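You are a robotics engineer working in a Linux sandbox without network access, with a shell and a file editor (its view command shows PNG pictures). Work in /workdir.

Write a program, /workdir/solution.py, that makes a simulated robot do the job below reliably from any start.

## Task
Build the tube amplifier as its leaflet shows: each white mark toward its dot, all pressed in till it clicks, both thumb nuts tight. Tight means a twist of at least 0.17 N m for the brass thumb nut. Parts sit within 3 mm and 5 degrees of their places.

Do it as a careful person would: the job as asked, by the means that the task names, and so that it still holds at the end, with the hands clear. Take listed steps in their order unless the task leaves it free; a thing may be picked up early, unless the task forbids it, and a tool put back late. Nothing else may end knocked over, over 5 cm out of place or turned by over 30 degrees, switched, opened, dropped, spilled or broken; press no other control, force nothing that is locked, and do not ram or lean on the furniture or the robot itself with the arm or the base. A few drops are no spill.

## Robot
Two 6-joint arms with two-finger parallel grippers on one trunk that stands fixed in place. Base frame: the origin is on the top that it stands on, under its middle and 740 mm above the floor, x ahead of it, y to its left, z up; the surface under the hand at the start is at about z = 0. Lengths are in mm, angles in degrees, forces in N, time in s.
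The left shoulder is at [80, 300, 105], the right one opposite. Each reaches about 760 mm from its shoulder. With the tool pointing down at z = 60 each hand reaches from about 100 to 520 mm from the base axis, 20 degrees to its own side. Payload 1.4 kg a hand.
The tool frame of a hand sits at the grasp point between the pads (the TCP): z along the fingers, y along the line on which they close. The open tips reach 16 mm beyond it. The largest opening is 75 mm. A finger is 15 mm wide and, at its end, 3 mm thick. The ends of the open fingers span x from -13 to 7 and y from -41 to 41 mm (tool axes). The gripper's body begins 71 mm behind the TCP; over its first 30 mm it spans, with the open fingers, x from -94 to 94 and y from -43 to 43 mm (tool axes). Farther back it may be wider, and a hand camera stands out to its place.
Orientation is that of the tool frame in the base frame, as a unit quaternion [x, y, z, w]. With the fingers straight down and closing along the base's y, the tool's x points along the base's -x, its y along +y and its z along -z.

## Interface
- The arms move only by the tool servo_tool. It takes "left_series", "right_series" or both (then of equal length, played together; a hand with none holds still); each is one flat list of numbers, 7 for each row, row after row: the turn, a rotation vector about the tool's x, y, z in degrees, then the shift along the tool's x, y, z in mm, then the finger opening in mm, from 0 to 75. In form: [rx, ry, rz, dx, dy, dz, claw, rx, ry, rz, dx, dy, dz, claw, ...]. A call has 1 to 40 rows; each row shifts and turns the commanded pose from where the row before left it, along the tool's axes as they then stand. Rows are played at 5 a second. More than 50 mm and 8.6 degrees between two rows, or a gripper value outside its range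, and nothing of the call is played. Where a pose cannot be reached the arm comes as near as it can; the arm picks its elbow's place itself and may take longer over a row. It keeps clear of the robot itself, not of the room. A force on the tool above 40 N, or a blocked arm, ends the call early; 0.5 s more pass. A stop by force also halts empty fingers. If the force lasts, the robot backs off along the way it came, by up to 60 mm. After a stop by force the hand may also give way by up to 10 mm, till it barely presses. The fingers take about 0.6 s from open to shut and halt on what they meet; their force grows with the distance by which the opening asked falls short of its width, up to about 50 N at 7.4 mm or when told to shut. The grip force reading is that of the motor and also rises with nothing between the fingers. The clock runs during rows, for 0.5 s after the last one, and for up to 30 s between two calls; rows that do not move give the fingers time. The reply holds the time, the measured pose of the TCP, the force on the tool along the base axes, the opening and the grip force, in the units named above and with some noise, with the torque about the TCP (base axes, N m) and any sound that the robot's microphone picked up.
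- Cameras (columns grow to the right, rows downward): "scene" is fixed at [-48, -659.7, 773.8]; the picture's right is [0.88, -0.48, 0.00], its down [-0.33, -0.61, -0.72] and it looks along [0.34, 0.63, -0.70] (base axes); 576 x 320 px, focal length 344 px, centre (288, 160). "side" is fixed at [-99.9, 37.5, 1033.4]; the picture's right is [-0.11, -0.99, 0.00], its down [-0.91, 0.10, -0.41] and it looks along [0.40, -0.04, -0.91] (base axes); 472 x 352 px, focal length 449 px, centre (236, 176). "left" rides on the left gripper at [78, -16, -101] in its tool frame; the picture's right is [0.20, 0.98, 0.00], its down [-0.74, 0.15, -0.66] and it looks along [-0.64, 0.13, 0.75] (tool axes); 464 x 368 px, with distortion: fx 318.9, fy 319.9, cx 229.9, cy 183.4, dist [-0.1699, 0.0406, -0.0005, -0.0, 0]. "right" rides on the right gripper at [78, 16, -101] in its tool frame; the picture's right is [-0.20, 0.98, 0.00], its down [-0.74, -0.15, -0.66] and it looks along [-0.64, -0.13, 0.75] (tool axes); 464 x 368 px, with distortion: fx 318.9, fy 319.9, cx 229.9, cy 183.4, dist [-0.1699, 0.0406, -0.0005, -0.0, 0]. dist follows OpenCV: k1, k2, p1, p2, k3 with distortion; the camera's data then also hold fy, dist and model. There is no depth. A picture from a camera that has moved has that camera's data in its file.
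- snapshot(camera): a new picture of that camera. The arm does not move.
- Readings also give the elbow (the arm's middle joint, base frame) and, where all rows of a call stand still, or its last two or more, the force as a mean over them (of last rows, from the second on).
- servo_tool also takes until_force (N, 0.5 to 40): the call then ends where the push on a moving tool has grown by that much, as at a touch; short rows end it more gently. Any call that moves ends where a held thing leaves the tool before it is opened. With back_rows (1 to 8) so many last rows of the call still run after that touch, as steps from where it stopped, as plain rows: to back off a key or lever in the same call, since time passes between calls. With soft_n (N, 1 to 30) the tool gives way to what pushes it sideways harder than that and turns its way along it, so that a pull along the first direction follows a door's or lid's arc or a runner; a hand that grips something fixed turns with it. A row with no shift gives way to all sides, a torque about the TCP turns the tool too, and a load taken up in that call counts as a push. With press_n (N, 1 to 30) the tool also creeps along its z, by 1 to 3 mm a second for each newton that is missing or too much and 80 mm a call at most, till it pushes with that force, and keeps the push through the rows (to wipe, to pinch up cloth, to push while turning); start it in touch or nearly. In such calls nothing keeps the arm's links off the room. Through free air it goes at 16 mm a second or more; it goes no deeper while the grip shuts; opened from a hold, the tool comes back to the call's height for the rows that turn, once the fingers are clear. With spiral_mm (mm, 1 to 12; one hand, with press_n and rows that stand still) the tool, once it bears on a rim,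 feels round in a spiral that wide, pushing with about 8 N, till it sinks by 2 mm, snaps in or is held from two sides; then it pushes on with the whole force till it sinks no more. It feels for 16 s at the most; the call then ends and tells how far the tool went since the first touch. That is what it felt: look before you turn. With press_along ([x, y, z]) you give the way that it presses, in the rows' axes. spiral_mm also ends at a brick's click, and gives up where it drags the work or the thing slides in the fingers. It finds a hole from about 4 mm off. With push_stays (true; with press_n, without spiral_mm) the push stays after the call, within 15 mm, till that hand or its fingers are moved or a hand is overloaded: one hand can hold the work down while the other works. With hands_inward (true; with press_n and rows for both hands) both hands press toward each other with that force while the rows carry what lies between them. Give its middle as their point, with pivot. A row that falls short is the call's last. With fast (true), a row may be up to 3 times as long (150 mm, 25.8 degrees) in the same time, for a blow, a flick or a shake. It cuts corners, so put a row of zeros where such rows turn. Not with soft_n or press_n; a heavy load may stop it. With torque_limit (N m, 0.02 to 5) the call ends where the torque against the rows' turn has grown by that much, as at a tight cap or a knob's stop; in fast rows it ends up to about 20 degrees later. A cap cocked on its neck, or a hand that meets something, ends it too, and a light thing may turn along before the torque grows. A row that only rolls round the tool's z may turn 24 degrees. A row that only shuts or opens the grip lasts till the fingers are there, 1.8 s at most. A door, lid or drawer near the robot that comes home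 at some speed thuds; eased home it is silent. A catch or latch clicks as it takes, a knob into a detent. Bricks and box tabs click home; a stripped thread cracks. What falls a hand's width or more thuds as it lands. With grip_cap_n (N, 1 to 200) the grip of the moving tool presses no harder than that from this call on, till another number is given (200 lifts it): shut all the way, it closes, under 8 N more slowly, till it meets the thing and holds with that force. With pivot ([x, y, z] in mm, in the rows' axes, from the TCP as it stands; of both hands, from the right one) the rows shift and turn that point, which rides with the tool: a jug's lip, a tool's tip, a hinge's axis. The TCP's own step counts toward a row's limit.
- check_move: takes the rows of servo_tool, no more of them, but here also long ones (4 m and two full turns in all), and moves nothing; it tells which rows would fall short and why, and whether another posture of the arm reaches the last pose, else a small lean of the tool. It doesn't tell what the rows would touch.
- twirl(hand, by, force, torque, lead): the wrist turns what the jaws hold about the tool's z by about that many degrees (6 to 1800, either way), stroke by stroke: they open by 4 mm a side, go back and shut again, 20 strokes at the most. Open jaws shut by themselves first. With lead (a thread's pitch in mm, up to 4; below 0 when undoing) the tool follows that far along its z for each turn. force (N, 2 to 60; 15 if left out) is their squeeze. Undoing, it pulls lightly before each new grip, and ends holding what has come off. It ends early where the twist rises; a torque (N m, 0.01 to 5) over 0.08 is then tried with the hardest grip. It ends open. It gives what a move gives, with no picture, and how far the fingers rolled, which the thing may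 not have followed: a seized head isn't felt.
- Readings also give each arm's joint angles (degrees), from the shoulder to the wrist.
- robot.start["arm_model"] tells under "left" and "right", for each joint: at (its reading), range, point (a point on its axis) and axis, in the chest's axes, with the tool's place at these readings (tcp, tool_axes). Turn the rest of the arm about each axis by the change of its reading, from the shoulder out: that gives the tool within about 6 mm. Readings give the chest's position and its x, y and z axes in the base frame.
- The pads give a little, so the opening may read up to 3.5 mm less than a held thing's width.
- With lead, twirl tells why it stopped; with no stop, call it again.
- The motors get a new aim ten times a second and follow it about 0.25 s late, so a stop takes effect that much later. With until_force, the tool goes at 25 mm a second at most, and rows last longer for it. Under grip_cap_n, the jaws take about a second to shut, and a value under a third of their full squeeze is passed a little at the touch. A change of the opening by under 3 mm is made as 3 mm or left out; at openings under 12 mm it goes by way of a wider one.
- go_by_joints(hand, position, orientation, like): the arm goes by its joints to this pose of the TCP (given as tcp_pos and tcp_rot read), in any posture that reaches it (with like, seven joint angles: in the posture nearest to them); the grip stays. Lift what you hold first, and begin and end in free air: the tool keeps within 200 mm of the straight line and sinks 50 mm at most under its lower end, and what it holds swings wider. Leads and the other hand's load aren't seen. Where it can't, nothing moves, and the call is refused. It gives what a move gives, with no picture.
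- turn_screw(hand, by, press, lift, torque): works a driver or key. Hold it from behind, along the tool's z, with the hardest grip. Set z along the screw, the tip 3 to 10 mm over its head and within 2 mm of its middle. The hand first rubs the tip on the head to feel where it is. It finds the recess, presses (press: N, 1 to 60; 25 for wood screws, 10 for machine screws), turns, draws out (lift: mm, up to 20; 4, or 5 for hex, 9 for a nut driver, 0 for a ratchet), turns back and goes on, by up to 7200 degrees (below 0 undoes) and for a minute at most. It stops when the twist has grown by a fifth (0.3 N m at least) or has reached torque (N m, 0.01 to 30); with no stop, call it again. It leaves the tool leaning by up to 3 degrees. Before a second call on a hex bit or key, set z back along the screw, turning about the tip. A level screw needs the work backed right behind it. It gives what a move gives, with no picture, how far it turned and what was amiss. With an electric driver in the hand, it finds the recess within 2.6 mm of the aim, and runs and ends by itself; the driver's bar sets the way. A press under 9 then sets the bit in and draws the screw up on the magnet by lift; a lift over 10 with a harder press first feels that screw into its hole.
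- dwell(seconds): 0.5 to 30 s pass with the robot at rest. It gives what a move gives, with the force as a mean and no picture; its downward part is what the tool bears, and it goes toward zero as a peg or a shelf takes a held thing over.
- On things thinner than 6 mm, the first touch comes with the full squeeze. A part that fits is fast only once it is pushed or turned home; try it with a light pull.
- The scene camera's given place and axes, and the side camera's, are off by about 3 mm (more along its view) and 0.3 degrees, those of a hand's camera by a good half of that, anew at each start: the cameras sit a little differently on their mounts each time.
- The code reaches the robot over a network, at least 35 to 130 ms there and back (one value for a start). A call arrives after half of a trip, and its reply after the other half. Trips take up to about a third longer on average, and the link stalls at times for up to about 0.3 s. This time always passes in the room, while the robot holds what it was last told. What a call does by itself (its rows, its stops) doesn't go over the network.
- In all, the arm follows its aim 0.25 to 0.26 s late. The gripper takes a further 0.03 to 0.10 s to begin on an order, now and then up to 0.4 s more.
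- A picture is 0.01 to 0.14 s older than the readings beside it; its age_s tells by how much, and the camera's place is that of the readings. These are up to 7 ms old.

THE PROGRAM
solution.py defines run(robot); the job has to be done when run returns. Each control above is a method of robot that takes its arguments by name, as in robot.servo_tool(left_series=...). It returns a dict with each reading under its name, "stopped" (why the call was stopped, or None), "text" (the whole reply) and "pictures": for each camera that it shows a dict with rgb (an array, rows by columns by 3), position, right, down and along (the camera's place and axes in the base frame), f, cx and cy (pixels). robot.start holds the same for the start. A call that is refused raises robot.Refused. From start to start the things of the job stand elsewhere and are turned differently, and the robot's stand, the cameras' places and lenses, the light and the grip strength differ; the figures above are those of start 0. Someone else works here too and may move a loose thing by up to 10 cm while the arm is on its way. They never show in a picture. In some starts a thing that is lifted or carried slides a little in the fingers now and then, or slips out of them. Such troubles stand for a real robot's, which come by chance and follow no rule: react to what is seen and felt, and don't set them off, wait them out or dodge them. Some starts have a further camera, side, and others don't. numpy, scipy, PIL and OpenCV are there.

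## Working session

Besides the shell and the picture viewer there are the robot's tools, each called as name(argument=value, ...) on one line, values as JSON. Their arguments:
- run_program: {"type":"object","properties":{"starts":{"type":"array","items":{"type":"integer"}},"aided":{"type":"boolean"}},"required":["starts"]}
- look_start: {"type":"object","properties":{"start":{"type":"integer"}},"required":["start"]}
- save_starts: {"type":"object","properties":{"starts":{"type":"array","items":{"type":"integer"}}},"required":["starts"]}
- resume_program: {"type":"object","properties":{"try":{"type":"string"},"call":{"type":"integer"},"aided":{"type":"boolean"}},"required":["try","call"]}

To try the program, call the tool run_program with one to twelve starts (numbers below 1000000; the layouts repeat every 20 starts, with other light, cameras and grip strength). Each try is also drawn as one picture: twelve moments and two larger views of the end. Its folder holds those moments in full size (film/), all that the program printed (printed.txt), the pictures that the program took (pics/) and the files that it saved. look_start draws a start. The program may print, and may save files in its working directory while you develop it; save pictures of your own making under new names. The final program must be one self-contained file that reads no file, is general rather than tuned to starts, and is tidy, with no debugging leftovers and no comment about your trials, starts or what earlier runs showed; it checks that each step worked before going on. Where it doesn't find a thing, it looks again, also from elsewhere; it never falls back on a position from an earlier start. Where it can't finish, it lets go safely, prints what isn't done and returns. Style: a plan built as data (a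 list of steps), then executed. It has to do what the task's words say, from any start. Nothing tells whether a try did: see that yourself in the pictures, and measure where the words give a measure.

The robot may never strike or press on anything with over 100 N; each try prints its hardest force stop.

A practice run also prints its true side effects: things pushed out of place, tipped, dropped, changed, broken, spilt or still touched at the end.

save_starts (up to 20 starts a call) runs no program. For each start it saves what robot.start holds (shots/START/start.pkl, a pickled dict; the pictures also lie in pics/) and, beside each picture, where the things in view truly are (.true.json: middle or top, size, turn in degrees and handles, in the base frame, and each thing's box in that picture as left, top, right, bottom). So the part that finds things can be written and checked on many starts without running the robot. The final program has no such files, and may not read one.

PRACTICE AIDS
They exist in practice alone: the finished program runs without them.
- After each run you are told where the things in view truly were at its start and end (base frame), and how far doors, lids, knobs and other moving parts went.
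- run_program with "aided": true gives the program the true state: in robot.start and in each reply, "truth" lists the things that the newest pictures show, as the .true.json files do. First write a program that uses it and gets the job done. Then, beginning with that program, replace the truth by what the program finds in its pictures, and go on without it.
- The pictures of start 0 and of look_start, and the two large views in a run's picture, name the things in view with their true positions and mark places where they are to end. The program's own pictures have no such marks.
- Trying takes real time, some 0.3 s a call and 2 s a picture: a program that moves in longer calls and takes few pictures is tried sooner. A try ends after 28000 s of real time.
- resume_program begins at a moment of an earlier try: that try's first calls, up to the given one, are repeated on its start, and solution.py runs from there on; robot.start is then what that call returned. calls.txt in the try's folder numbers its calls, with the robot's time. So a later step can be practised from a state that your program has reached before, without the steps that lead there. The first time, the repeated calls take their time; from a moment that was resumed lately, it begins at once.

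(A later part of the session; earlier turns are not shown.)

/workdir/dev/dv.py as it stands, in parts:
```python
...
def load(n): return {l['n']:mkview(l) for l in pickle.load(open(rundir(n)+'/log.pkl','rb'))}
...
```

run_program(starts=[304,309,312,313,314,315,316,317,318,319,320,321])

```text
start 304: the program ran to its end; ended at 1637 s after 1020 calls; force stops 0; side effects: none; picture: runs/058_start304/film.png
truly, at the start (base frame, mm): amplifier chassis middle [350.0, -27.0, 97.0], turned -89.0 degrees; guard bar middle [198.0, -29.0, 24.0], turned -89.0 degrees; output transformer middle [409.0, 352.0, 47.0], turned -72.0 degrees; can capacitor middle [411.0, 277.0, 49.0], turned -86.0 degrees; red-based power tube middle [412.0, 202.0, 58.0], turned -100.0 degrees; control knob middle [254.0, 350.0, 20.0], turned -114.0 degrees; output transformer middle [420.0, -329.0, 47.0], turned -67.0 degrees; can capacitor middle [421.0, -404.0, 49.0], turned -81.0 degrees; red-based power tube middle [418.0, -254.0, 58.0], turned -95.0 degrees; control knob middle [266.0, -406.0, 20.0], turned -109.0 degrees; black-based rectifier tube middle [343.0, -255.0, 64.0], turned -62.0 degrees; small tube middle [337.0, 201.0, 37.0], turned -76.0 degrees; tube shield middle [256.0, 275.0, 36.0], turned -90.0 degrees; small tube middle [336.0, 276.0, 37.0], turned -104.0 degrees; tube shield middle [265.0, -331.0, 36.0], turned -118.0 degrees; small tube middle [345.0, -330.0, 37.0], turned -71.0 degrees
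truly, at the end (base frame, mm): amplifier chassis middle [350.0, -27.0, 97.0], turned -89.0 degrees; guard bar middle [353.0, -26.0, 176.0], turned -89.0 degrees; output transformer middle [411.0, 89.0, 96.0], turned -88.0 degrees; can capacitor middle [412.0, 14.0, 98.0], turned -89.0 degrees; red-based power tube middle [351.0, 38.0, 107.0], turned -89.0 degrees; output transformer middle [414.0, -141.0, 96.0], turned -90.0 degrees; can capacitor middle [413.0, -66.0, 98.0], turned -88.0 degrees; red-based power tube middle [353.0, -92.0, 107.0], turned -89.0 degrees; control knob middle [290.0, -153.0, 72.0], turned -88.0 degrees; black-based rectifier tube middle [352.0, -27.0, 113.0], turned -90.0 degrees; small tube middle [290.0, -28.0, 88.0], turned -76.0 degrees; tube shield middle [289.0, 28.0, 93.0], turned -100.0 degrees; small tube middle [289.0, 28.0, 88.0], turned -95.0 degrees; tube shield middle [290.0, -28.0, 93.0], turned -124.0 degrees; small tube middle [291.0, -84.0, 88.0], turned -83.0 degrees; tube shield middle [291.0, -84.0, 93.0], turned -96.0 degrees
fit the left thumb nut: stopped in row 5 (left hand): the held thing left the tool; the commanded pose is now the measured one

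start 309: the program ran to its end; ended at 1528 s after 943 calls; force stops 0; side effects: none; picture: runs/058_start309/film.png
truly, at the start (base frame, mm): amplifier chassis middle [346.0, -14.0, 97.0], turned -89.0 degrees; guard bar middle [194.0, -18.0, 24.0], turned -89.0 degrees; output transformer middle [401.0, 365.0, 47.0], turned -72.0 degrees; can capacitor middle [403.0, 290.0, 49.0], turned -86.0 degrees; red-based power tube middle [405.0, 215.0, 58.0], turned -100.0 degrees; control knob middle [247.0, 361.0, 20.0], turned -114.0 degrees; output transformer middle [419.0, -316.0, 47.0], turned -67.0 degrees; can capacitor middle [421.0, -391.0, 49.0], turned -81.0 degrees; red-based power tube middle [417.0, -241.0, 58.0], turned -95.0 degrees; control knob middle [266.0, -394.0, 20.0], turned -109.0 degrees; black-based rectifier tube middle [342.0, -243.0, 64.0], turned -62.0 degrees; small tube middle [330.0, 213.0, 37.0], turned -76.0 degrees; tube shield middle [248.0, 286.0, 36.0], turned -90.0 degrees; small tube middle [328.0, 288.0, 37.0], turned -104.0 degrees; tube shield middle [264.0, -319.0, 36.0], turned -118.0 degrees; small tube middle [344.0, -317.0, 37.0], turned -71.0 degrees
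truly, at the end (base frame, mm): amplifier chassis middle [346.0, -15.0, 97.0], turned -89.0 degrees; guard bar middle [348.0, -14.0, 176.0], turned -89.0 degrees; output transformer middle [405.0, 102.0, 96.0], turned -88.0 degrees; can capacitor middle [407.0, 27.0, 98.0], turned -89.0 degrees; red-based power tube middle [346.0, 50.0, 107.0], turned -88.0 degrees; control knob middle [281.0, 109.0, 72.0], turned -88.0 degrees; output transformer middle [411.0, -128.0, 96.0], turned -89.0 degrees; can capacitor middle [408.0, -53.0, 98.0], turned -87.0 degrees; red-based power tube middle [350.0, -79.0, 107.0], turned -89.0 degrees; control knob middle [287.0, -141.0, 72.0], turned -88.0 degrees; black-based rectifier tube middle [348.0, -14.0, 113.0], turned -90.0 degrees; small tube middle [286.0, -16.0, 88.0], turned -75.0 degrees; tube shield middle [285.0, 40.0, 93.0], turned -49.0 degrees; small tube middle [285.0, 40.0, 88.0], turned -94.0 degrees; tube shield middle [286.0, -16.0, 93.0], turned -88.0 degrees; small tube middle [287.0, -72.0, 88.0], turned -82.0 degrees
fit the left shield: the shield is not where it was

start 312: the program ran to its end; ended at 1603 s after 1027 calls; force stops 0; side effects: none; picture: runs/058_start312/film.png
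truly, at the start (base frame, mm): amplifier chassis middle [351.0, -36.0, 97.0], turned -89.0 degrees; guard bar middle [199.0, -38.0, 24.0], turned -89.0 degrees; output transformer middle [411.0, 342.0, 47.0], turned -72.0 degrees; can capacitor middle [412.0, 267.0, 49.0], turned -86.0 degrees; red-based power tube middle [413.0, 192.0, 58.0], turned -100.0 degrees; control knob middle [256.0, 341.0, 20.0], turned -114.0 degrees; output transformer middle [419.0, -338.0, 47.0], turned -67.0 degrees; can capacitor middle [420.0, -413.0, 49.0], turned -81.0 degrees; red-based power tube middle [418.0, -263.0, 58.0], turned -95.0 degrees; control knob middle [265.0, -415.0, 20.0], turned -109.0 degrees; black-based rectifier tube middle [343.0, -264.0, 64.0], turned -62.0 degrees; small tube middle [338.0, 192.0, 37.0], turned -76.0 degrees; tube shield middle [257.0, 266.0, 36.0], turned -90.0 degrees; small tube middle [337.0, 267.0, 37.0], turned -104.0 degrees; tube shield middle [264.0, -340.0, 36.0], turned -118.0 degrees; small tube middle [344.0, -339.0, 37.0], turned -71.0 degrees
truly, at the end (base frame, mm): amplifier chassis middle [351.0, -36.0, 97.0], turned -89.0 degrees; guard bar middle [353.0, -36.0, 176.0], turned -89.0 degrees; output transformer middle [411.0, 79.0, 96.0], turned -89.0 degrees; can capacitor middle [413.0, 4.0, 99.0], turned -89.0 degrees; red-based power tube middle [352.0, 29.0, 107.0], turned -90.0 degrees; control knob middle [287.0, 88.0, 72.0], turned -89.0 degrees; output transformer middle [414.0, -151.0, 96.0], turned -89.0 degrees; can capacitor middle [413.0, -76.0, 98.0], turned -89.0 degrees; red-based power tube middle [354.0, -101.0, 107.0], turned -90.0 degrees; control knob middle [290.0, -162.0, 72.0], turned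 -93.0 degrees; black-based rectifier tube middle [353.0, -36.0, 113.0], turned -90.0 degrees; small tube middle [291.0, -37.0, 88.0], turned -76.0 degrees; tube shield middle [290.0, 19.0, 93.0], turned -90.0 degrees; small tube middle [290.0, 19.0, 88.0], turned -94.0 degrees; tube shield middle [291.0, -37.0, 93.0], turned -128.0 degrees; small tube middle [291.0, -93.0, 88.0], turned -81.0 degrees
fit the right knob: the knob is not where it was

start 313: the program ran to its end; ended at 1748 s after 1075 calls; force stops 0; side effects: none; picture: runs/058_start313/film.png
truly, at the start (base frame, mm): amplifier chassis middle [358.0, -45.0, 97.0], turned -92.0 degrees; guard bar middle [206.0, -41.0, 24.0], turned -92.0 degrees; output transformer middle [433.0, 331.0, 47.0], turned -75.0 degrees; can capacitor middle [431.0, 256.0, 49.0], turned -89.0 degrees; red-based power tube middle [429.0, 181.0, 58.0], turned -103.0 degrees; control knob middle [278.0, 335.0, 20.0], turned -117.0 degrees; output transformer middle [415.0, -350.0, 47.0], turned -70.0 degrees; can capacitor middle [413.0, -425.0, 49.0], turned -84.0 degrees; red-based power tube middle [417.0, -275.0, 58.0], turned -98.0 degrees; control knob middle [258.0, -421.0, 20.0], turned -112.0 degrees; black-based rectifier tube middle [342.0, -273.0, 64.0], turned -65.0 degrees; small tube middle [354.0, 183.0, 37.0], turned -79.0 degrees; tube shield middle [276.0, 260.0, 36.0], turned -93.0 degrees; small tube middle [356.0, 258.0, 37.0], turned -107.0 degrees; tube shield middle [260.0, -346.0, 36.0], turned -121.0 degrees; small tube middle [340.0, -348.0, 37.0], turned -74.0 degrees
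truly, at the end (base frame, mm): amplifier chassis middle [358.0, -45.0, 97.0], turned -91.0 degrees; guard bar middle [359.0, -45.0, 176.0], turned -91.0 degrees; output transformer middle [422.0, 68.0, 96.0], turned -91.0 degrees; can capacitor middle [421.0, -7.0, 98.0], turned -91.0 degrees; red-based power tube middle [361.0, 20.0, 107.0], turned -92.0 degrees; control knob middle [299.0, 81.0, 72.0], turned -92.0 degrees; output transformer middle [417.0, -162.0, 96.0], turned -92.0 degrees; can capacitor middle [418.0, -87.0, 98.0], turned -90.0 degrees; red-based power tube middle [358.0, -110.0, 107.0], turned -92.0 degrees; control knob middle [292.0, -169.0, 72.0], turned -95.0 degrees; black-based rectifier tube middle [360.0, -45.0, 113.0], turned -92.0 degrees; small tube middle [298.0, -44.0, 88.0], turned -78.0 degrees; tube shield middle [299.0, 12.0, 93.0], turned -83.0 degrees; small tube middle [299.0, 12.0, 88.0], turned -97.0 degrees; tube shield middle [298.0, -44.0, 93.0], turned -130.0 degrees; small tube middle [296.0, -100.0, 88.0], turned -84.0 degrees
fit the right knob: the knob is not where it was
fit the left thumb nut: stopped in row 12 (left hand): the held thing left the tool; the commanded pose is now the measured one

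start 314: the program ran to its end; ended at 1637 s after 1013 calls; force stops 0; side effects: none; picture: runs/058_start314/film.png
truly, at the start (base frame, mm): amplifier chassis middle [355.0, -30.0, 97.0], turned -90.0 degrees; guard bar middle [203.0, -30.0, 24.0], turned -90.0 degrees; output transformer middle [420.0, 348.0, 47.0], turned -73.0 degrees; can capacitor middle [420.0, 273.0, 49.0], turned -87.0 degrees; red-based power tube middle [420.0, 198.0, 58.0], turned -101.0 degrees; control knob middle [265.0, 348.0, 20.0], turned -115.0 degrees; output transformer middle [420.0, -333.0, 47.0], turned -68.0 degrees; can capacitor middle [420.0, -408.0, 49.0], turned -82.0 degrees; red-based power tube middle [420.0, -258.0, 58.0], turned -96.0 degrees; control knob middle [265.0, -408.0, 20.0], turned -110.0 degrees; black-based rectifier tube middle [345.0, -258.0, 64.0], turned -63.0 degrees; small tube middle [345.0, 198.0, 37.0], turned -77.0 degrees; tube shield middle [265.0, 273.0, 36.0], turned -91.0 degrees; small tube middle [345.0, 273.0, 37.0], turned -105.0 degrees; tube shield middle [265.0, -333.0, 36.0], turned -119.0 degrees; small tube middle [345.0, -333.0, 37.0], turned -72.0 degrees
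truly, at the end (base frame, mm): amplifier chassis middle [355.0, -30.0, 97.0], turned -90.0 degrees; guard bar middle [357.0, -30.0, 176.0], turned -90.0 degrees; output transformer middle [417.0, 85.0, 96.0], turned -89.0 degrees; can capacitor middle [417.0, 10.0, 98.0], turned -90.0 degrees; red-based power tube middle [357.0, 35.0, 107.0], turned -90.0 degrees; control knob middle [293.0, 95.0, 72.0], turned -90.0 degrees; output transformer middle [417.0, -145.0, 96.0], turned -90.0 degrees; can capacitor middle [417.0, -70.0, 98.0], turned -91.0 degrees; red-based power tube middle [357.0, -95.0, 107.0], turned -89.0 degrees; control knob middle [293.0, -155.0, 72.0], turned -90.0 degrees; black-based rectifier tube middle [357.0, -30.0, 113.0], turned -89.0 degrees; small tube middle [295.0, -30.0, 88.0], turned -76.0 degrees; tube shield middle [295.0, 26.0, 93.0], turned -81.0 degrees; small tube middle [295.0, 26.0, 88.0], turned -95.0 degrees; tube shield middle [295.0, -30.0, 93.0], turned -139.0 degrees; small tube middle [295.0, -86.0, 88.0], turned -82.0 degrees
fit the right capacitor: the right hand finds no free way

start 315: the program ran to its end; ended at 1476 s after 935 calls; force stops 0; side effects: none; picture: runs/058_start315/film.png
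truly, at the start (base frame, mm): amplifier chassis middle [355.0, -30.0, 97.0], turned -90.0 degrees; guard bar middle [203.0, -30.0, 24.0], turned -90.0 degrees; output transformer middle [420.0, 348.0, 47.0], turned -73.0 degrees; can capacitor middle [420.0, 273.0, 49.0], turned -87.0 degrees; red-based power tube middle [420.0, 198.0, 58.0], turned -101.0 degrees; control knob middle [265.0, 348.0, 20.0], turned -115.0 degrees; output transformer middle [420.0, -333.0, 47.0], turned -68.0 degrees; can capacitor middle [420.0, -408.0, 49.0], turned -82.0 degrees; red-based power tube middle [420.0, -258.0, 58.0], turned -96.0 degrees; control knob middle [265.0, -408.0, 20.0], turned -110.0 degrees; black-based rectifier tube middle [345.0, -258.0, 64.0], turned -63.0 degrees; small tube middle [345.0, 198.0, 37.0], turned -77.0 degrees; tube shield middle [265.0, 273.0, 36.0], turned -91.0 degrees; small tube middle [345.0, 273.0, 37.0], turned -105.0 degrees; tube shield middle [265.0, -333.0, 36.0], turned -119.0 degrees; small tube middle [345.0, -333.0, 37.0], turned -72.0 degrees
truly, at the end (base frame, mm): amplifier chassis middle [355.0, -30.0, 97.0], turned -90.0 degrees; guard bar middle [357.0, -29.0, 176.0], turned -90.0 degrees; output transformer middle [417.0, 85.0, 96.0], turned -89.0 degrees; can capacitor middle [417.0, 10.0, 98.0], turned -90.0 degrees; red-based power tube middle [357.0, 35.0, 107.0], turned -90.0 degrees; control knob middle [293.0, 95.0, 72.0], turned -89.0 degrees; output transformer middle [417.0, -145.0, 96.0], turned -91.0 degrees; can capacitor middle [417.0, -70.0, 98.0], turned -90.0 degrees; red-based power tube middle [357.0, -95.0, 107.0], turned -90.0 degrees; control knob middle [293.0, -155.0, 72.0], turned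 -90.0 degrees; black-based rectifier tube middle [357.0, -30.0, 113.0], turned -90.0 degrees; small tube middle [295.0, -30.0, 88.0], turned -77.0 degrees; tube shield middle [295.0, 26.0, 93.0], turned -91.0 degrees; small tube middle [295.0, 26.0, 88.0], turned -95.0 degrees; tube shield middle [295.0, -30.0, 93.0], turned -139.0 degrees; small tube middle [295.0, -86.0, 88.0], turned -82.0 degrees

start 316: the program ran to its end; ended at 1510 s after 935 calls; force stops 0; side effects: none; picture: runs/058_start316/film.png
truly, at the start (base frame, mm): amplifier chassis middle [355.0, -30.0, 97.0], turned -90.0 degrees; guard bar middle [203.0, -30.0, 24.0], turned -90.0 degrees; output transformer middle [420.0, 348.0, 47.0], turned -73.0 degrees; can capacitor middle [420.0, 273.0, 49.0], turned -87.0 degrees; red-based power tube middle [420.0, 198.0, 58.0], turned -101.0 degrees; control knob middle [265.0, 348.0, 20.0], turned -115.0 degrees; output transformer middle [420.0, -333.0, 47.0], turned -68.0 degrees; can capacitor middle [420.0, -408.0, 49.0], turned -82.0 degrees; red-based power tube middle [420.0, -258.0, 58.0], turned -96.0 degrees; control knob middle [265.0, -408.0, 20.0], turned -110.0 degrees; black-based rectifier tube middle [345.0, -258.0, 64.0], turned -63.0 degrees; small tube middle [345.0, 198.0, 37.0], turned -77.0 degrees; tube shield middle [265.0, 273.0, 36.0], turned -91.0 degrees; small tube middle [345.0, 273.0, 37.0], turned -105.0 degrees; tube shield middle [265.0, -333.0, 36.0], turned -119.0 degrees; small tube middle [345.0, -333.0, 37.0], turned -72.0 degrees
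truly, at the end (base frame, mm): amplifier chassis middle [355.0, -30.0, 97.0], turned -90.0 degrees; guard bar middle [358.0, -30.0, 176.0], turned -90.0 degrees; output transformer middle [417.0, 85.0, 96.0], turned -89.0 degrees; can capacitor middle [418.0, 10.0, 98.0], turned -90.0 degrees; red-based power tube middle [357.0, 35.0, 107.0], turned -89.0 degrees; control knob middle [293.0, 95.0, 72.0], turned -90.0 degrees; output transformer middle [417.0, -145.0, 96.0], turned -91.0 degrees; can capacitor middle [418.0, -70.0, 98.0], turned -89.0 degrees; red-based power tube middle [357.0, -95.0, 107.0], turned -91.0 degrees; control knob middle [293.0, -155.0, 72.0], turned -90.0 degrees; black-based rectifier tube middle [357.0, -30.0, 113.0], turned -91.0 degrees; small tube middle [295.0, -30.0, 88.0], turned -76.0 degrees; tube shield middle [295.0, 26.0, 93.0], turned -91.0 degrees; small tube middle [295.0, 26.0, 88.0], turned -95.0 degrees; tube shield middle [295.0, -30.0, 93.0], turned -99.0 degrees; small tube middle [295.0, -86.0, 88.0], turned -83.0 degrees

start 317: the program ran to its end; ended at 1688 s after 1098 calls; force stops 0; side effects: none; picture: runs/058_start317/film.png
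truly, at the start (base frame, mm): amplifier chassis middle [355.0, -30.0, 97.0], turned -90.0 degrees; guard bar middle [203.0, -30.0, 24.0], turned -90.0 degrees; output transformer middle [420.0, 348.0, 47.0], turned -73.0 degrees; can capacitor middle [420.0, 273.0, 49.0], turned -87.0 degrees; red-based power tube middle [420.0, 198.0, 58.0], turned -101.0 degrees; control knob middle [265.0, 348.0, 20.0], turned -115.0 degrees; output transformer middle [420.0, -333.0, 47.0], turned -68.0 degrees; can capacitor middle [420.0, -408.0, 49.0], turned -82.0 degrees; red-based power tube middle [420.0, -258.0, 58.0], turned -96.0 degrees; control knob middle [265.0, -408.0, 20.0], turned -110.0 degrees; black-based rectifier tube middle [345.0, -258.0, 64.0], turned -63.0 degrees; small tube middle [345.0, 198.0, 37.0], turned -77.0 degrees; tube shield middle [265.0, 273.0, 36.0], turned -91.0 degrees; small tube middle [345.0, 273.0, 37.0], turned -105.0 degrees; tube shield middle [265.0, -333.0, 36.0], turned -119.0 degrees; small tube middle [345.0, -333.0, 37.0], turned -72.0 degrees
truly, at the end (base frame, mm): amplifier chassis middle [355.0, -30.0, 97.0], turned -90.0 degrees; guard bar middle [357.0, -30.0, 176.0], turned -90.0 degrees; output transformer middle [417.0, 85.0, 96.0], turned -89.0 degrees; can capacitor middle [417.0, 10.0, 98.0], turned -91.0 degrees; red-based power tube middle [357.0, 35.0, 107.0], turned -90.0 degrees; control knob middle [293.0, 95.0, 72.0], turned -90.0 degrees; output transformer middle [417.0, -145.0, 96.0], turned -90.0 degrees; can capacitor middle [417.0, -70.0, 98.0], turned -90.0 degrees; red-based power tube middle [357.0, -95.0, 107.0], turned -90.0 degrees; control knob middle [293.0, -155.0, 72.0], turned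 -90.0 degrees; black-based rectifier tube middle [357.0, -30.0, 113.0], turned -91.0 degrees; small tube middle [295.0, -30.0, 88.0], turned -76.0 degrees; tube shield middle [295.0, 26.0, 93.0], turned -80.0 degrees; small tube middle [295.0, 26.0, 88.0], turned -95.0 degrees; tube shield middle [295.0, -30.0, 93.0], turned -127.0 degrees; small tube middle [295.0, -86.0, 88.0], turned -84.0 degrees
fit the right transformer: the right hand finds no free way
fit the right thumb nut: the thumb nut is not where it was
fit the right thumb nut: stopped in row 4 (right hand): the held thing left the tool; the commanded pose is now the measured one

start 318: the program ran to its end; ended at 1677 s after 1037 calls; force stops 0; side effects: none; picture: runs/058_start318/film.png
truly, at the start (base frame, mm): amplifier chassis middle [355.0, -30.0, 97.0], turned -90.0 degrees; guard bar middle [203.0, -30.0, 24.0], turned -90.0 degrees; output transformer middle [420.0, 348.0, 47.0], turned -73.0 degrees; can capacitor middle [420.0, 273.0, 49.0], turned -87.0 degrees; red-based power tube middle [420.0, 198.0, 58.0], turned -101.0 degrees; control knob middle [265.0, 348.0, 20.0], turned -115.0 degrees; output transformer middle [420.0, -333.0, 47.0], turned -68.0 degrees; can capacitor middle [420.0, -408.0, 49.0], turned -82.0 degrees; red-based power tube middle [420.0, -258.0, 58.0], turned -96.0 degrees; control knob middle [265.0, -408.0, 20.0], turned -110.0 degrees; black-based rectifier tube middle [345.0, -258.0, 64.0], turned -63.0 degrees; small tube middle [345.0, 198.0, 37.0], turned -77.0 degrees; tube shield middle [265.0, 273.0, 36.0], turned -91.0 degrees; small tube middle [345.0, 273.0, 37.0], turned -105.0 degrees; tube shield middle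 [265.0, -333.0, 36.0], turned -119.0 degrees; small tube middle [345.0, -333.0, 37.0], turned -72.0 degrees
truly, at the end (base frame, mm): amplifier chassis middle [355.0, -30.0, 97.0], turned -90.0 degrees; guard bar middle [358.0, -29.0, 176.0], turned -90.0 degrees; output transformer middle [417.0, 85.0, 96.0], turned -90.0 degrees; can capacitor middle [417.0, 10.0, 98.0], turned -90.0 degrees; red-based power tube middle [357.0, 35.0, 107.0], turned -89.0 degrees; output transformer middle [417.0, -145.0, 96.0], turned -90.0 degrees; can capacitor middle [417.0, -70.0, 98.0], turned -91.0 degrees; red-based power tube middle [357.0, -95.0, 107.0], turned -90.0 degrees; control knob middle [293.0, -155.0, 72.0], turned -90.0 degrees; black-based rectifier tube middle [357.0, -30.0, 113.0], turned -90.0 degrees; small tube middle [295.0, -30.0, 88.0], turned -76.0 degrees; tube shield middle [295.0, 26.0, 93.0], turned -91.0 degrees; small tube middle [295.0, 26.0, 88.0], turned -96.0 degrees; tube shield middle [295.0, -30.0, 93.0], turned -98.0 degrees; small tube middle [295.0, -86.0, 88.0], turned -72.0 degrees; tube shield middle [295.0, -86.0, 93.0], turned -97.0 degrees
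fit the rectifier tube: a small tube is not where it was
fit the rectifier tube: a small tube is not where it was
fit the rectifier tube: a small tube is not where it was
fit the left thumb nut: the thumb nut is not where it was

start 319: the program ran to its end; ended at 1571 s after 1017 calls; force stops 0; side effects: none; picture: runs/058_start319/film.png
truly, at the start (base frame, mm): amplifier chassis middle [355.0, -30.0, 97.0], turned -90.0 degrees; guard bar middle [203.0, -30.0, 24.0], turned -90.0 degrees; output transformer middle [420.0, 348.0, 47.0], turned -73.0 degrees; can capacitor middle [420.0, 273.0, 49.0], turned -87.0 degrees; red-based power tube middle [420.0, 198.0, 58.0], turned -101.0 degrees; control knob middle [265.0, 348.0, 20.0], turned -115.0 degrees; output transformer middle [420.0, -333.0, 47.0], turned -68.0 degrees; can capacitor middle [420.0, -408.0, 49.0], turned -82.0 degrees; red-based power tube middle [420.0, -258.0, 58.0], turned -96.0 degrees; control knob middle [265.0, -408.0, 20.0], turned -110.0 degrees; black-based rectifier tube middle [345.0, -258.0, 64.0], turned -63.0 degrees; small tube middle [345.0, 198.0, 37.0], turned -77.0 degrees; tube shield middle [265.0, 273.0, 36.0], turned -91.0 degrees; small tube middle [345.0, 273.0, 37.0], turned -105.0 degrees; tube shield middle [265.0, -333.0, 36.0], turned -119.0 degrees; small tube middle [345.0, -333.0, 37.0], turned -72.0 degrees
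truly, at the end (base frame, mm): amplifier chassis middle [355.0, -30.0, 97.0], turned -90.0 degrees; guard bar middle [358.0, -30.0, 176.0], turned -90.0 degrees; output transformer middle [418.0, 85.0, 96.0], turned -89.0 degrees; can capacitor middle [418.0, 10.0, 98.0], turned -91.0 degrees; red-based power tube middle [357.0, 35.0, 107.0], turned -90.0 degrees; control knob middle [294.0, 95.0, 72.0], turned -90.0 degrees; output transformer middle [417.0, -145.0, 96.0], turned -91.0 degrees; can capacitor middle [418.0, -70.0, 99.0], turned -90.0 degrees; red-based power tube middle [357.0, -95.0, 107.0], turned -90.0 degrees; control knob middle [293.0, -155.0, 72.0], turned -90.0 degrees; black-based rectifier tube middle [357.0, -30.0, 113.0], turned -91.0 degrees; small tube middle [295.0, -30.0, 88.0], turned -77.0 degrees; tube shield middle [295.0, 26.0, 93.0], turned -91.0 degrees; small tube middle [295.0, 26.0, 88.0], turned -95.0 degrees; tube shield middle [295.0, -30.0, 93.0], turned -98.0 degrees; small tube middle [295.0, -86.0, 88.0], turned -83.0 degrees
fit the right thumb nut: stopped in row 1 (right hand): the held thing left the tool; the commanded pose is now the measured one

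start 320: the program ran to its end; ended at 1515 s after 962 calls; force stops 0; side effects: none; picture: runs/058_start320/film.png
truly, at the start (base frame, mm): amplifier chassis middle [355.0, -30.0, 97.0], turned -90.0 degrees; guard bar middle [203.0, -30.0, 24.0], turned -90.0 degrees; output transformer middle [420.0, 348.0, 47.0], turned -73.0 degrees; can capacitor middle [420.0, 273.0, 49.0], turned -87.0 degrees; red-based power tube middle [420.0, 198.0, 58.0], turned -101.0 degrees; control knob middle [265.0, 348.0, 20.0], turned -115.0 degrees; output transformer middle [420.0, -333.0, 47.0], turned -68.0 degrees; can capacitor middle [420.0, -408.0, 49.0], turned -82.0 degrees; red-based power tube middle [420.0, -258.0, 58.0], turned -96.0 degrees; control knob middle [265.0, -408.0, 20.0], turned -110.0 degrees; black-based rectifier tube middle [345.0, -258.0, 64.0], turned -63.0 degrees; small tube middle [345.0, 198.0, 37.0], turned -77.0 degrees; tube shield middle [265.0, 273.0, 36.0], turned -91.0 degrees; small tube middle [345.0, 273.0, 37.0], turned -105.0 degrees; tube shield middle [265.0, -333.0, 36.0], turned -119.0 degrees; small tube middle [345.0, -333.0, 37.0], turned -72.0 degrees
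truly, at the end (base frame, mm): amplifier chassis middle [355.0, -30.0, 97.0], turned -90.0 degrees; guard bar middle [356.0, -30.0, 176.0], turned -90.0 degrees; output transformer middle [417.0, 85.0, 96.0], turned -89.0 degrees; can capacitor middle [416.0, 10.0, 98.0], turned -90.0 degrees; red-based power tube middle [357.0, 35.0, 107.0], turned -90.0 degrees; control knob middle [293.0, 95.0, 72.0], turned -91.0 degrees; output transformer middle [417.0, -145.0, 96.0], turned -90.0 degrees; can capacitor middle [417.0, -70.0, 98.0], turned -89.0 degrees; red-based power tube middle [357.0, -95.0, 107.0], turned -90.0 degrees; control knob middle [293.0, -155.0, 72.0], turned -90.0 degrees; black-based rectifier tube middle [357.0, -30.0, 113.0], turned -90.0 degrees; small tube middle [295.0, -30.0, 88.0], turned -76.0 degrees; tube shield middle [295.0, 26.0, 93.0], turned -91.0 degrees; small tube middle [295.0, 26.0, 88.0], turned -95.0 degrees; tube shield middle [295.0, -30.0, 93.0], turned -119.0 degrees; small tube middle [295.0, -86.0, 88.0], turned -82.0 degrees
fit the left thumb nut: the thumb nut is not where it was

start 321: the program ran to its end; ended at 1571 s after 1022 calls; force stops 0; side effects: none; picture: runs/058_start321/film.png
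truly, at the start (base frame, mm): amplifier chassis middle [355.0, -30.0, 97.0], turned -90.0 degrees; guard bar middle [203.0, -30.0, 24.0], turned -90.0 degrees; output transformer middle [420.0, 348.0, 47.0], turned -73.0 degrees; can capacitor middle [420.0, 273.0, 49.0], turned -87.0 degrees; red-based power tube middle [420.0, 198.0, 58.0], turned -101.0 degrees; control knob middle [265.0, 348.0, 20.0], turned -115.0 degrees; output transformer middle [420.0, -333.0, 47.0], turned -68.0 degrees; can capacitor middle [420.0, -408.0, 49.0], turned -82.0 degrees; red-based power tube middle [420.0, -258.0, 58.0], turned -96.0 degrees; control knob middle [265.0, -408.0, 20.0], turned -110.0 degrees; black-based rectifier tube middle [345.0, -258.0, 64.0], turned -63.0 degrees; small tube middle [345.0, 198.0, 37.0], turned -77.0 degrees; tube shield middle [265.0, 273.0, 36.0], turned -91.0 degrees; small tube middle [345.0, 273.0, 37.0], turned -105.0 degrees; tube shield middle [265.0, -333.0, 36.0], turned -119.0 degrees; small tube middle [345.0, -333.0, 37.0], turned -72.0 degrees
truly, at the end (base frame, mm): amplifier chassis middle [355.0, -30.0, 97.0], turned -90.0 degrees; guard bar middle [358.0, -31.0, 176.0], turned -90.0 degrees; output transformer middle [418.0, 84.0, 96.0], turned -89.0 degrees; can capacitor middle [417.0, 9.0, 98.0], turned -91.0 degrees; red-based power tube middle [358.0, 35.0, 107.0], turned -90.0 degrees; control knob middle [294.0, 95.0, 72.0], turned -92.0 degrees; output transformer middle [417.0, -146.0, 96.0], turned -91.0 degrees; can capacitor middle [416.0, -71.0, 98.0], turned -89.0 degrees; red-based power tube middle [357.0, -95.0, 107.0], turned -90.0 degrees; control knob middle [293.0, -155.0, 72.0], turned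 -90.0 degrees; black-based rectifier tube middle [357.0, -30.0, 113.0], turned -90.0 degrees; small tube middle [295.0, -30.0, 88.0], turned -77.0 degrees; tube shield middle [296.0, 26.0, 93.0], turned -91.0 degrees; small tube middle [296.0, 26.0, 88.0], turned -96.0 degrees; tube shield middle [295.0, -30.0, 93.0], turned -98.0 degrees; small tube middle [295.0, -86.0, 88.0], turned -83.0 degrees
fit the left knob: the knob is not where it was
```

```bash
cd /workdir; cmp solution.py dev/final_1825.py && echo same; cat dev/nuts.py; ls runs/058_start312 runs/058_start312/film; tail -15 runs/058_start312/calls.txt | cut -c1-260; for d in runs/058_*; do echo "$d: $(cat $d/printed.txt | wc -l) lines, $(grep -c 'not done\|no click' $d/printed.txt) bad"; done
```

```text
same
import sys,glob,json,cv2,numpy as np
ims=[]
for d in sorted(glob.glob('/workdir/runs/%03d_*'%int(sys.argv[1])),key=lambda d:int(d.split('start')[1])):
    for hand,y in (('right',-155),('left',95)):
        fs=sorted(glob.glob(d+'/pics/*_%s.json'%hand),key=lambda f:int(f.split('/')[-1].split('_')[0])); im=np.zeros((200,200,3),np.uint8)
        for f in fs[::-1]:
            j=json.load(open(f)); c=np.array([j[k] for k in('right','down','along')])@(np.array([357,y,187])-j['position'])
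            if np.linalg.norm(c)<215 and c[2]>0.8*np.linalg.norm(c):
                a=cv2.imread(f[:-4]+'png'); h=cv2.cvtColor(a,cv2.COLOR_BGR2HSV); u=c[:2]/c[2]*319+[230,183]
                m=cv2.GaussianBlur(((h[...,0]>14)&(h[...,0]<32)&(h[...,1]>140)).astype(np.float32),(0,0),10); Y,X=np.mgrid[:368,:464]; m*=np.exp(-((X-u[0])**2+(Y-u[1])**2)/2/60**2)
                v,w=np.unravel_index(m.argmax(),m.shape); im=cv2.resize(cv2.getRectSubPix(a,(110,110),(float(w),float(v)))[::-1,::-1],(200,200),interpolation=cv2.INTER_CUBIC); break
        cv2.putText(im,d.split('start')[1]+hand[0]+' '+f.split('/')[-1].split('_')[0],(3,14),0,.5,(0,255,255),1); ims.append(im)
while len(ims)%6: ims.append(ims[0]*0)
cv2.imwrite('/workdir/v/a.png',np.vstack([np.hstack(ims[i:i+6]) for i in range(0,len(ims),6)]))
runs/058_start312:
calls.txt
film
film.png
pics
printed.txt
solution.py

runs/058_start312/film:
00_0s.png
01_40s.png
02_92s.png
03_176s.png
04_271s.png
05_380s.png
06_584s.png
07_797s.png
08_990s.png
09_1160s.png
10_1440s.png
11_1603s.png
1013 1582.2 s servo_tool
1014 1583.5 s servo_tool
1015 1584.9 s servo_tool
1016 1586.3 s servo_tool
1017 1587.7 s servo_tool
1018 1589.1 s servo_tool
1019 1590.5 s servo_tool
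1020 1591.9 s servo_tool
1021 1593.3 s servo_tool
1022 1594.7 s servo_tool
1023 1596.0 s servo_tool
1024 1597.2 s servo_tool
1025 1598.6 s servo_tool
1026 1598.7 s snapshot
1027 1603.1 s servo_tool
runs/058_start304: 1 lines, 0 bad
runs/058_start309: 1 lines, 0 bad
runs/058_start312: 1 lines, 0 bad
runs/058_start313: 2 lines, 0 bad
runs/058_start314: 1 lines, 0 bad
runs/058_start315: 0 lines, 0 bad
runs/058_start316: 0 lines, 0 bad
runs/058_start317: 3 lines, 0 bad
runs/058_start318: 4 lines, 0 bad
runs/058_start319: 1 lines, 0 bad
runs/058_start320: 1 lines, 0 bad
runs/058_start321: 1 lines, 0 bad
```

```bash
cd /workdir; python3 dev/nuts.py 58; python3 -c "
from PIL import Image; print(Image.open('v/a.png').size)"
```

```text
(1200, 800)
```

View /workdir/v/a.png

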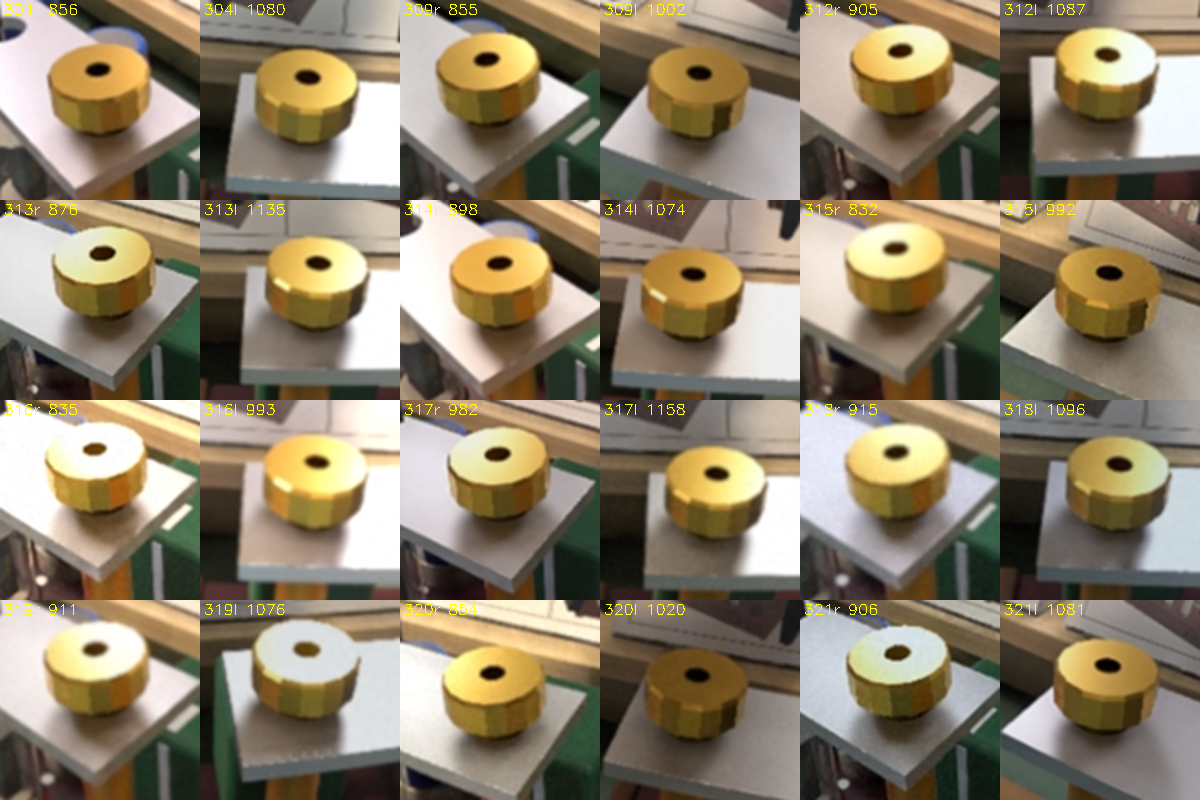

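View /workdir/runs/058_start317/film.png

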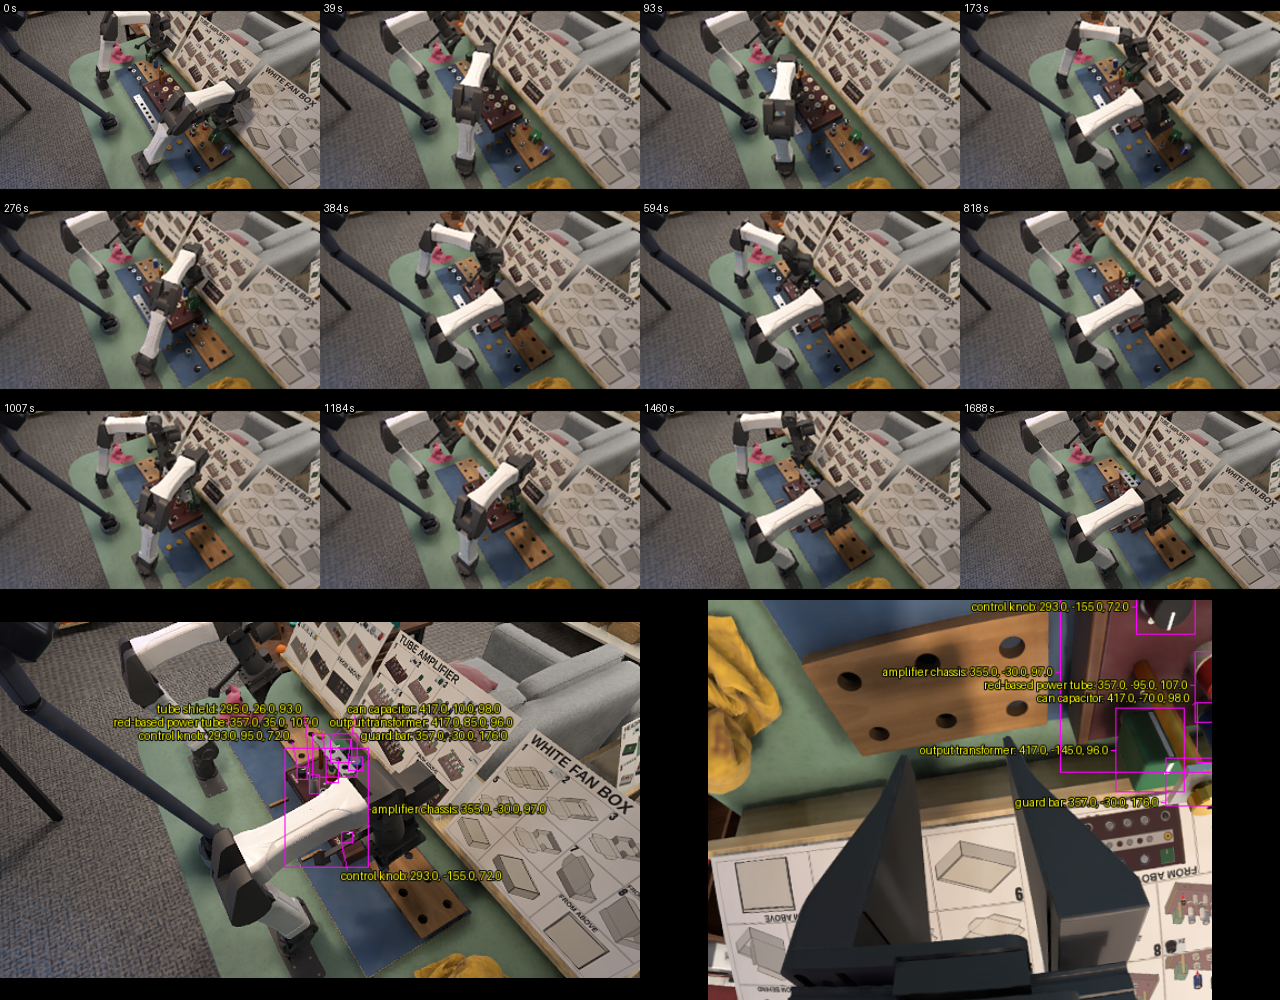

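```bash
cd /workdir; cat src/f_space.py; grep -n "KNOB = " -A8 src/e_parts.py; grep -n "SMALL_TUBE = " -A4 src/e_parts.py
```

```text
# ---------------------------------------------------------------- room to move

def grid(*spans, spacing=10.0):
    """The points of a box that is given by its spans."""
    ticks = [np.linspace(low, high, int(np.ceil((high - low) / spacing)) + 1)
             for low, high in spans]
    return np.stack(np.meshgrid(*ticks), -1).reshape(-1, len(spans))


@functools.lru_cache(maxsize=64)
def hand_points(arm, opening):
    """Points on the outside of a hand, in its tool frame."""
    points = [grid((-94, 7), (-50, 50), (-63, -63)),
              grid((-94, 7), (-43, 43), (-100, -100), spacing=20),
              grid((7, 64), (-25, 25), (-85, -85)), arm.lens[:3, 3] + grid(*[(-16, 16)] * 3)]
    for z in np.linspace(16, -62, 12):
        back = np.interp(z, [-62, 16], [-90, -3])
        thickness = np.interp(z, [-62, -40, -20, 0, 16], [35, 20, 12, 6, 3])
        points += [grid((back, 7), (y, y), (z, z), spacing=8)
                   for side in (-1, 1) for y in side * (opening / 2 + np.array([0, thickness]))]
    return np.vstack(points)


def hand_and_load(arm):
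    """Points on a hand as it is now, and on what it holds."""
    points = hand_points(arm, round(max(arm.opening, arm.claw)))
    return np.vstack([points, carry(arm.hold, arm.part.kind.hull())]) if arm.part else points


def block(pose, top, radius=0.0, half=(0.0, 0.0)):
    """An upright obstacle: a rectangle, grown by a radius, from the floor to its top."""
    return (*pose[:2, 3], *pose[:2, 0], *half, radius, top)


def beside(points, blocks):
    """How far each point is from each block when seen from above, and the blocks' tops."""
    x, y, cosine, sine, half_x, half_y, radius, top = np.array(blocks).T[:, :, None]
    x, y = points[:, 0] - x, points[:, 1] - y
    return np.hypot(np.maximum(np.abs(x * cosine + y * sine) - half_x, 0),
                    np.maximum(np.abs(y * cosine - x * sine) - half_y, 0)) - radius, top


def clearance(points, blocks):
    """How near the points come to the blocks; below zero within one."""
    aside, top = beside(points, blocks)
    above = points[:, 2] - top
    outside = np.hypot(np.maximum(aside, 0), np.maximum(above, 0))
    inside = np.minimum(np.maximum(aside, above), above / 4)
    return float(np.where(outside > 0, outside, inside).min())


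def room_for(arm, pose, points, blocks):
    """How near a hand's points, and the thick links behind them, come to the blocks at a pose."""
    joints = arm.chain.solve(pose)
    links = np.inf if joints is None else clearance(arm.chain.forward(joints)[2][2:], blocks) - 60
    return min(links, clearance(carry(pose, points), blocks))


def within_reach(arm, places, yaw, lean, margins=(5.0,)):
    """At the first of the places that the arm reaches well, the pose that leans least; or None."""
    leans = np.arange(lean, max(60, lean + 7), 3)
    for margin, place, more in itertools.product(margins, places, leans):
        pose = tool_pose(place, yaw, more)
        if arm.chain.reaches(pose, margin):
            return pose
    return None


def stations(arm, start, goal):
    """Poses by way of which a hand may get from start to goal."""
    found = []
    for pose, back, rise in itertools.product((start, goal), (0, 50, 110), (0, 35, 70, 110, 150)):
        place = pose[:3, 3] + UP * rise - turn(UP * yaw_of(pose))[:, 0] * back
        if (back or rise) and place[2] < 275:
            found.append(within_reach(arm, [place], yaw_of(pose), lean_of(pose)))
    for y, z in itertools.product(np.arange(-100, 301, 100) * arm.side, (170, 240)):
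        place = np.array([250.0, y, z])
        found.append(within_reach(arm, [place], bearing(place - arm.base) / 2, 12))
    return [pose for pose in found if pose is not None]


def route(arm, goal, points, blocks):
    """The poses of a short way to the goal on which the points keep clear of the blocks."""
    start = arm.pose
    least = min(4.0, *(room_for(arm, pose, points, blocks) - 1.5 for pose in (start, goal)))
    nodes = [start, goal] + stations(arm, start, goal)
    places = np.array([carry(node, [(0, 0, 0), (80, 0, -100)]).ravel() for node in nodes])
    costs = np.linalg.norm(places[:, None] - places, axis=2) + 15.0

    def hazard(first, second):
        total = 0.0
        for pose in between(first, second, 12.0, 5.0)[::-1]:
            room, lowest = room_for(arm, pose, points, blocks), carry(pose, points)[:, 2].min()
            far = np.linalg.norm(gap(start, pose)) > 25
            if room < least or far and not arm.chain.reaches(pose, 1.5):
                return np.inf
            total += 0.5 * max(0.0, 25.0 - room) ** 2 + 0.5 * max(0.0, 75.0 - lowest)
        return total

    checked = set()
    while True:
        lengths, previous = dijkstra(costs, indices=0, return_predecessors=True)
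        if not np.isfinite(lengths[1]):
            raise Trouble("the %s hand finds no free way" % arm.name)
        way = [1]
        while way[0]:
            way.insert(0, previous[way[0]])
        legs = [leg for leg in zip(way, way[1:]) if leg not in checked]
        if not legs:
            return [nodes[index] for index in way[1:]]
        for first, second in legs:
            costs[first, second] += hazard(nodes[first], nodes[second])
        checked.update(legs)


171:KNOB = Kind("knob", 15.0, 22.1, 25.1, 16.0, walls=((13.0, 8, 18),), rims=((15.0, 0),),
172-            rings=((11.9, 22.1),), pointer=(0.0, 13.6, 1.35), paints=(("black", 13, 10),),
173-            hue="black", solids=((15.0, 0, 2.5), (12.8, 2.5, 22.1)), falls=(97, 180))
174-NUT = Kind("thumb nut", 12.7, 15.2, 24.0, 13.5, rims=((12.65, 6.1),),
175-           rings=((12.0, 15.2), (3.0, 15.2)), paints=(("brass", 8, 15.2), ("brass", 9, 11)),
176-           hue="brass", solids=((7.5, 0, 6.1), (12.7, 6.1, 15.2)), falls=(90, 51, 180))
177-BAR = Kind("guard bar", 20.0, 5.0, 39.8, 2.5, stands=21.0, length=142.25,
178-           holes=((0, 8.8), (32.5, 8.8), (-32.5, 8.8), (65, 8.8), (-65, 8.8),
179-                  (125, 3.8), (-125, 3.8)))
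165:SMALL_TUBE = Kind("small tube", 10.5, 56.0, 19.3, 36.0, sunk=19.0, walls=((10.55, 9, 45),),
166-                  rims=((9.55, 6.8), (8.7, 11.5), (8.75, 45.6), (7.35, 53.8)),
167-                  rings=((7.35, 53.8),), paints=(("slate", 3, 34),), pins=(6.0, 0.5, 5.5))
168-SHIELD = Kind("shield", 13.9, 53.2, 26.9, 33.0, walls=((13.75, 4, 48),), rims=((14.05, 0.3),),
169-              rings=((12.07, 53.2), (6.73, 53.2)), paints=(("grey", 9.5, 53), ("dark", 2, 53)),
```

```bash
cd /workdir; cat > dev/front.py <<'E'
import sys,glob,json,cv2,numpy as np
# last hand picture in which a given place of the deck shows
ims=[]
for d in sorted(glob.glob('/workdir/runs/%03d_*'%int(sys.argv[1])),key=lambda d:int(d.split('start')[1])):
    for hand,P in (('right',(295,-86,90)),('left',(293,95,75))):
        fs=sorted(glob.glob(d+'/pics/*_%s.json'%hand),key=lambda f:int(f.split('/')[-1].split('_')[0])); im=np.zeros((200,200,3),np.uint8)
        for f in fs[::-1]:
            j=json.load(open(f)); c=np.array([j[k] for k in('right','down','along')])@(np.array(P)-j['position']); u=c[:2]/c[2]*310+[230,183]
            if c[2]>0 and np.linalg.norm(c)<300 and 50<u[0]<414 and 45<u[1]<240:
                a=cv2.imread(f[:-4]+'png'); im=cv2.resize(cv2.getRectSubPix(a,(150,150),(float(u[0]),float(u[1])))[::-1,::-1],(200,200),interpolation=cv2.INTER_CUBIC); break
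        cv2.putText(im,d.split('start')[1]+hand[0]+' '+f.split('/')[-1].split('_')[0],(3,14),0,.5,(0,255,255),1); ims.append(im)
cv2.imwrite('/workdir/v/b.png',np.vstack([np.hstack(ims[i:i+6]) for i in range(0,len(ims),6)]))
E
python3 dev/front.py 58
```

```text
(no output)
```

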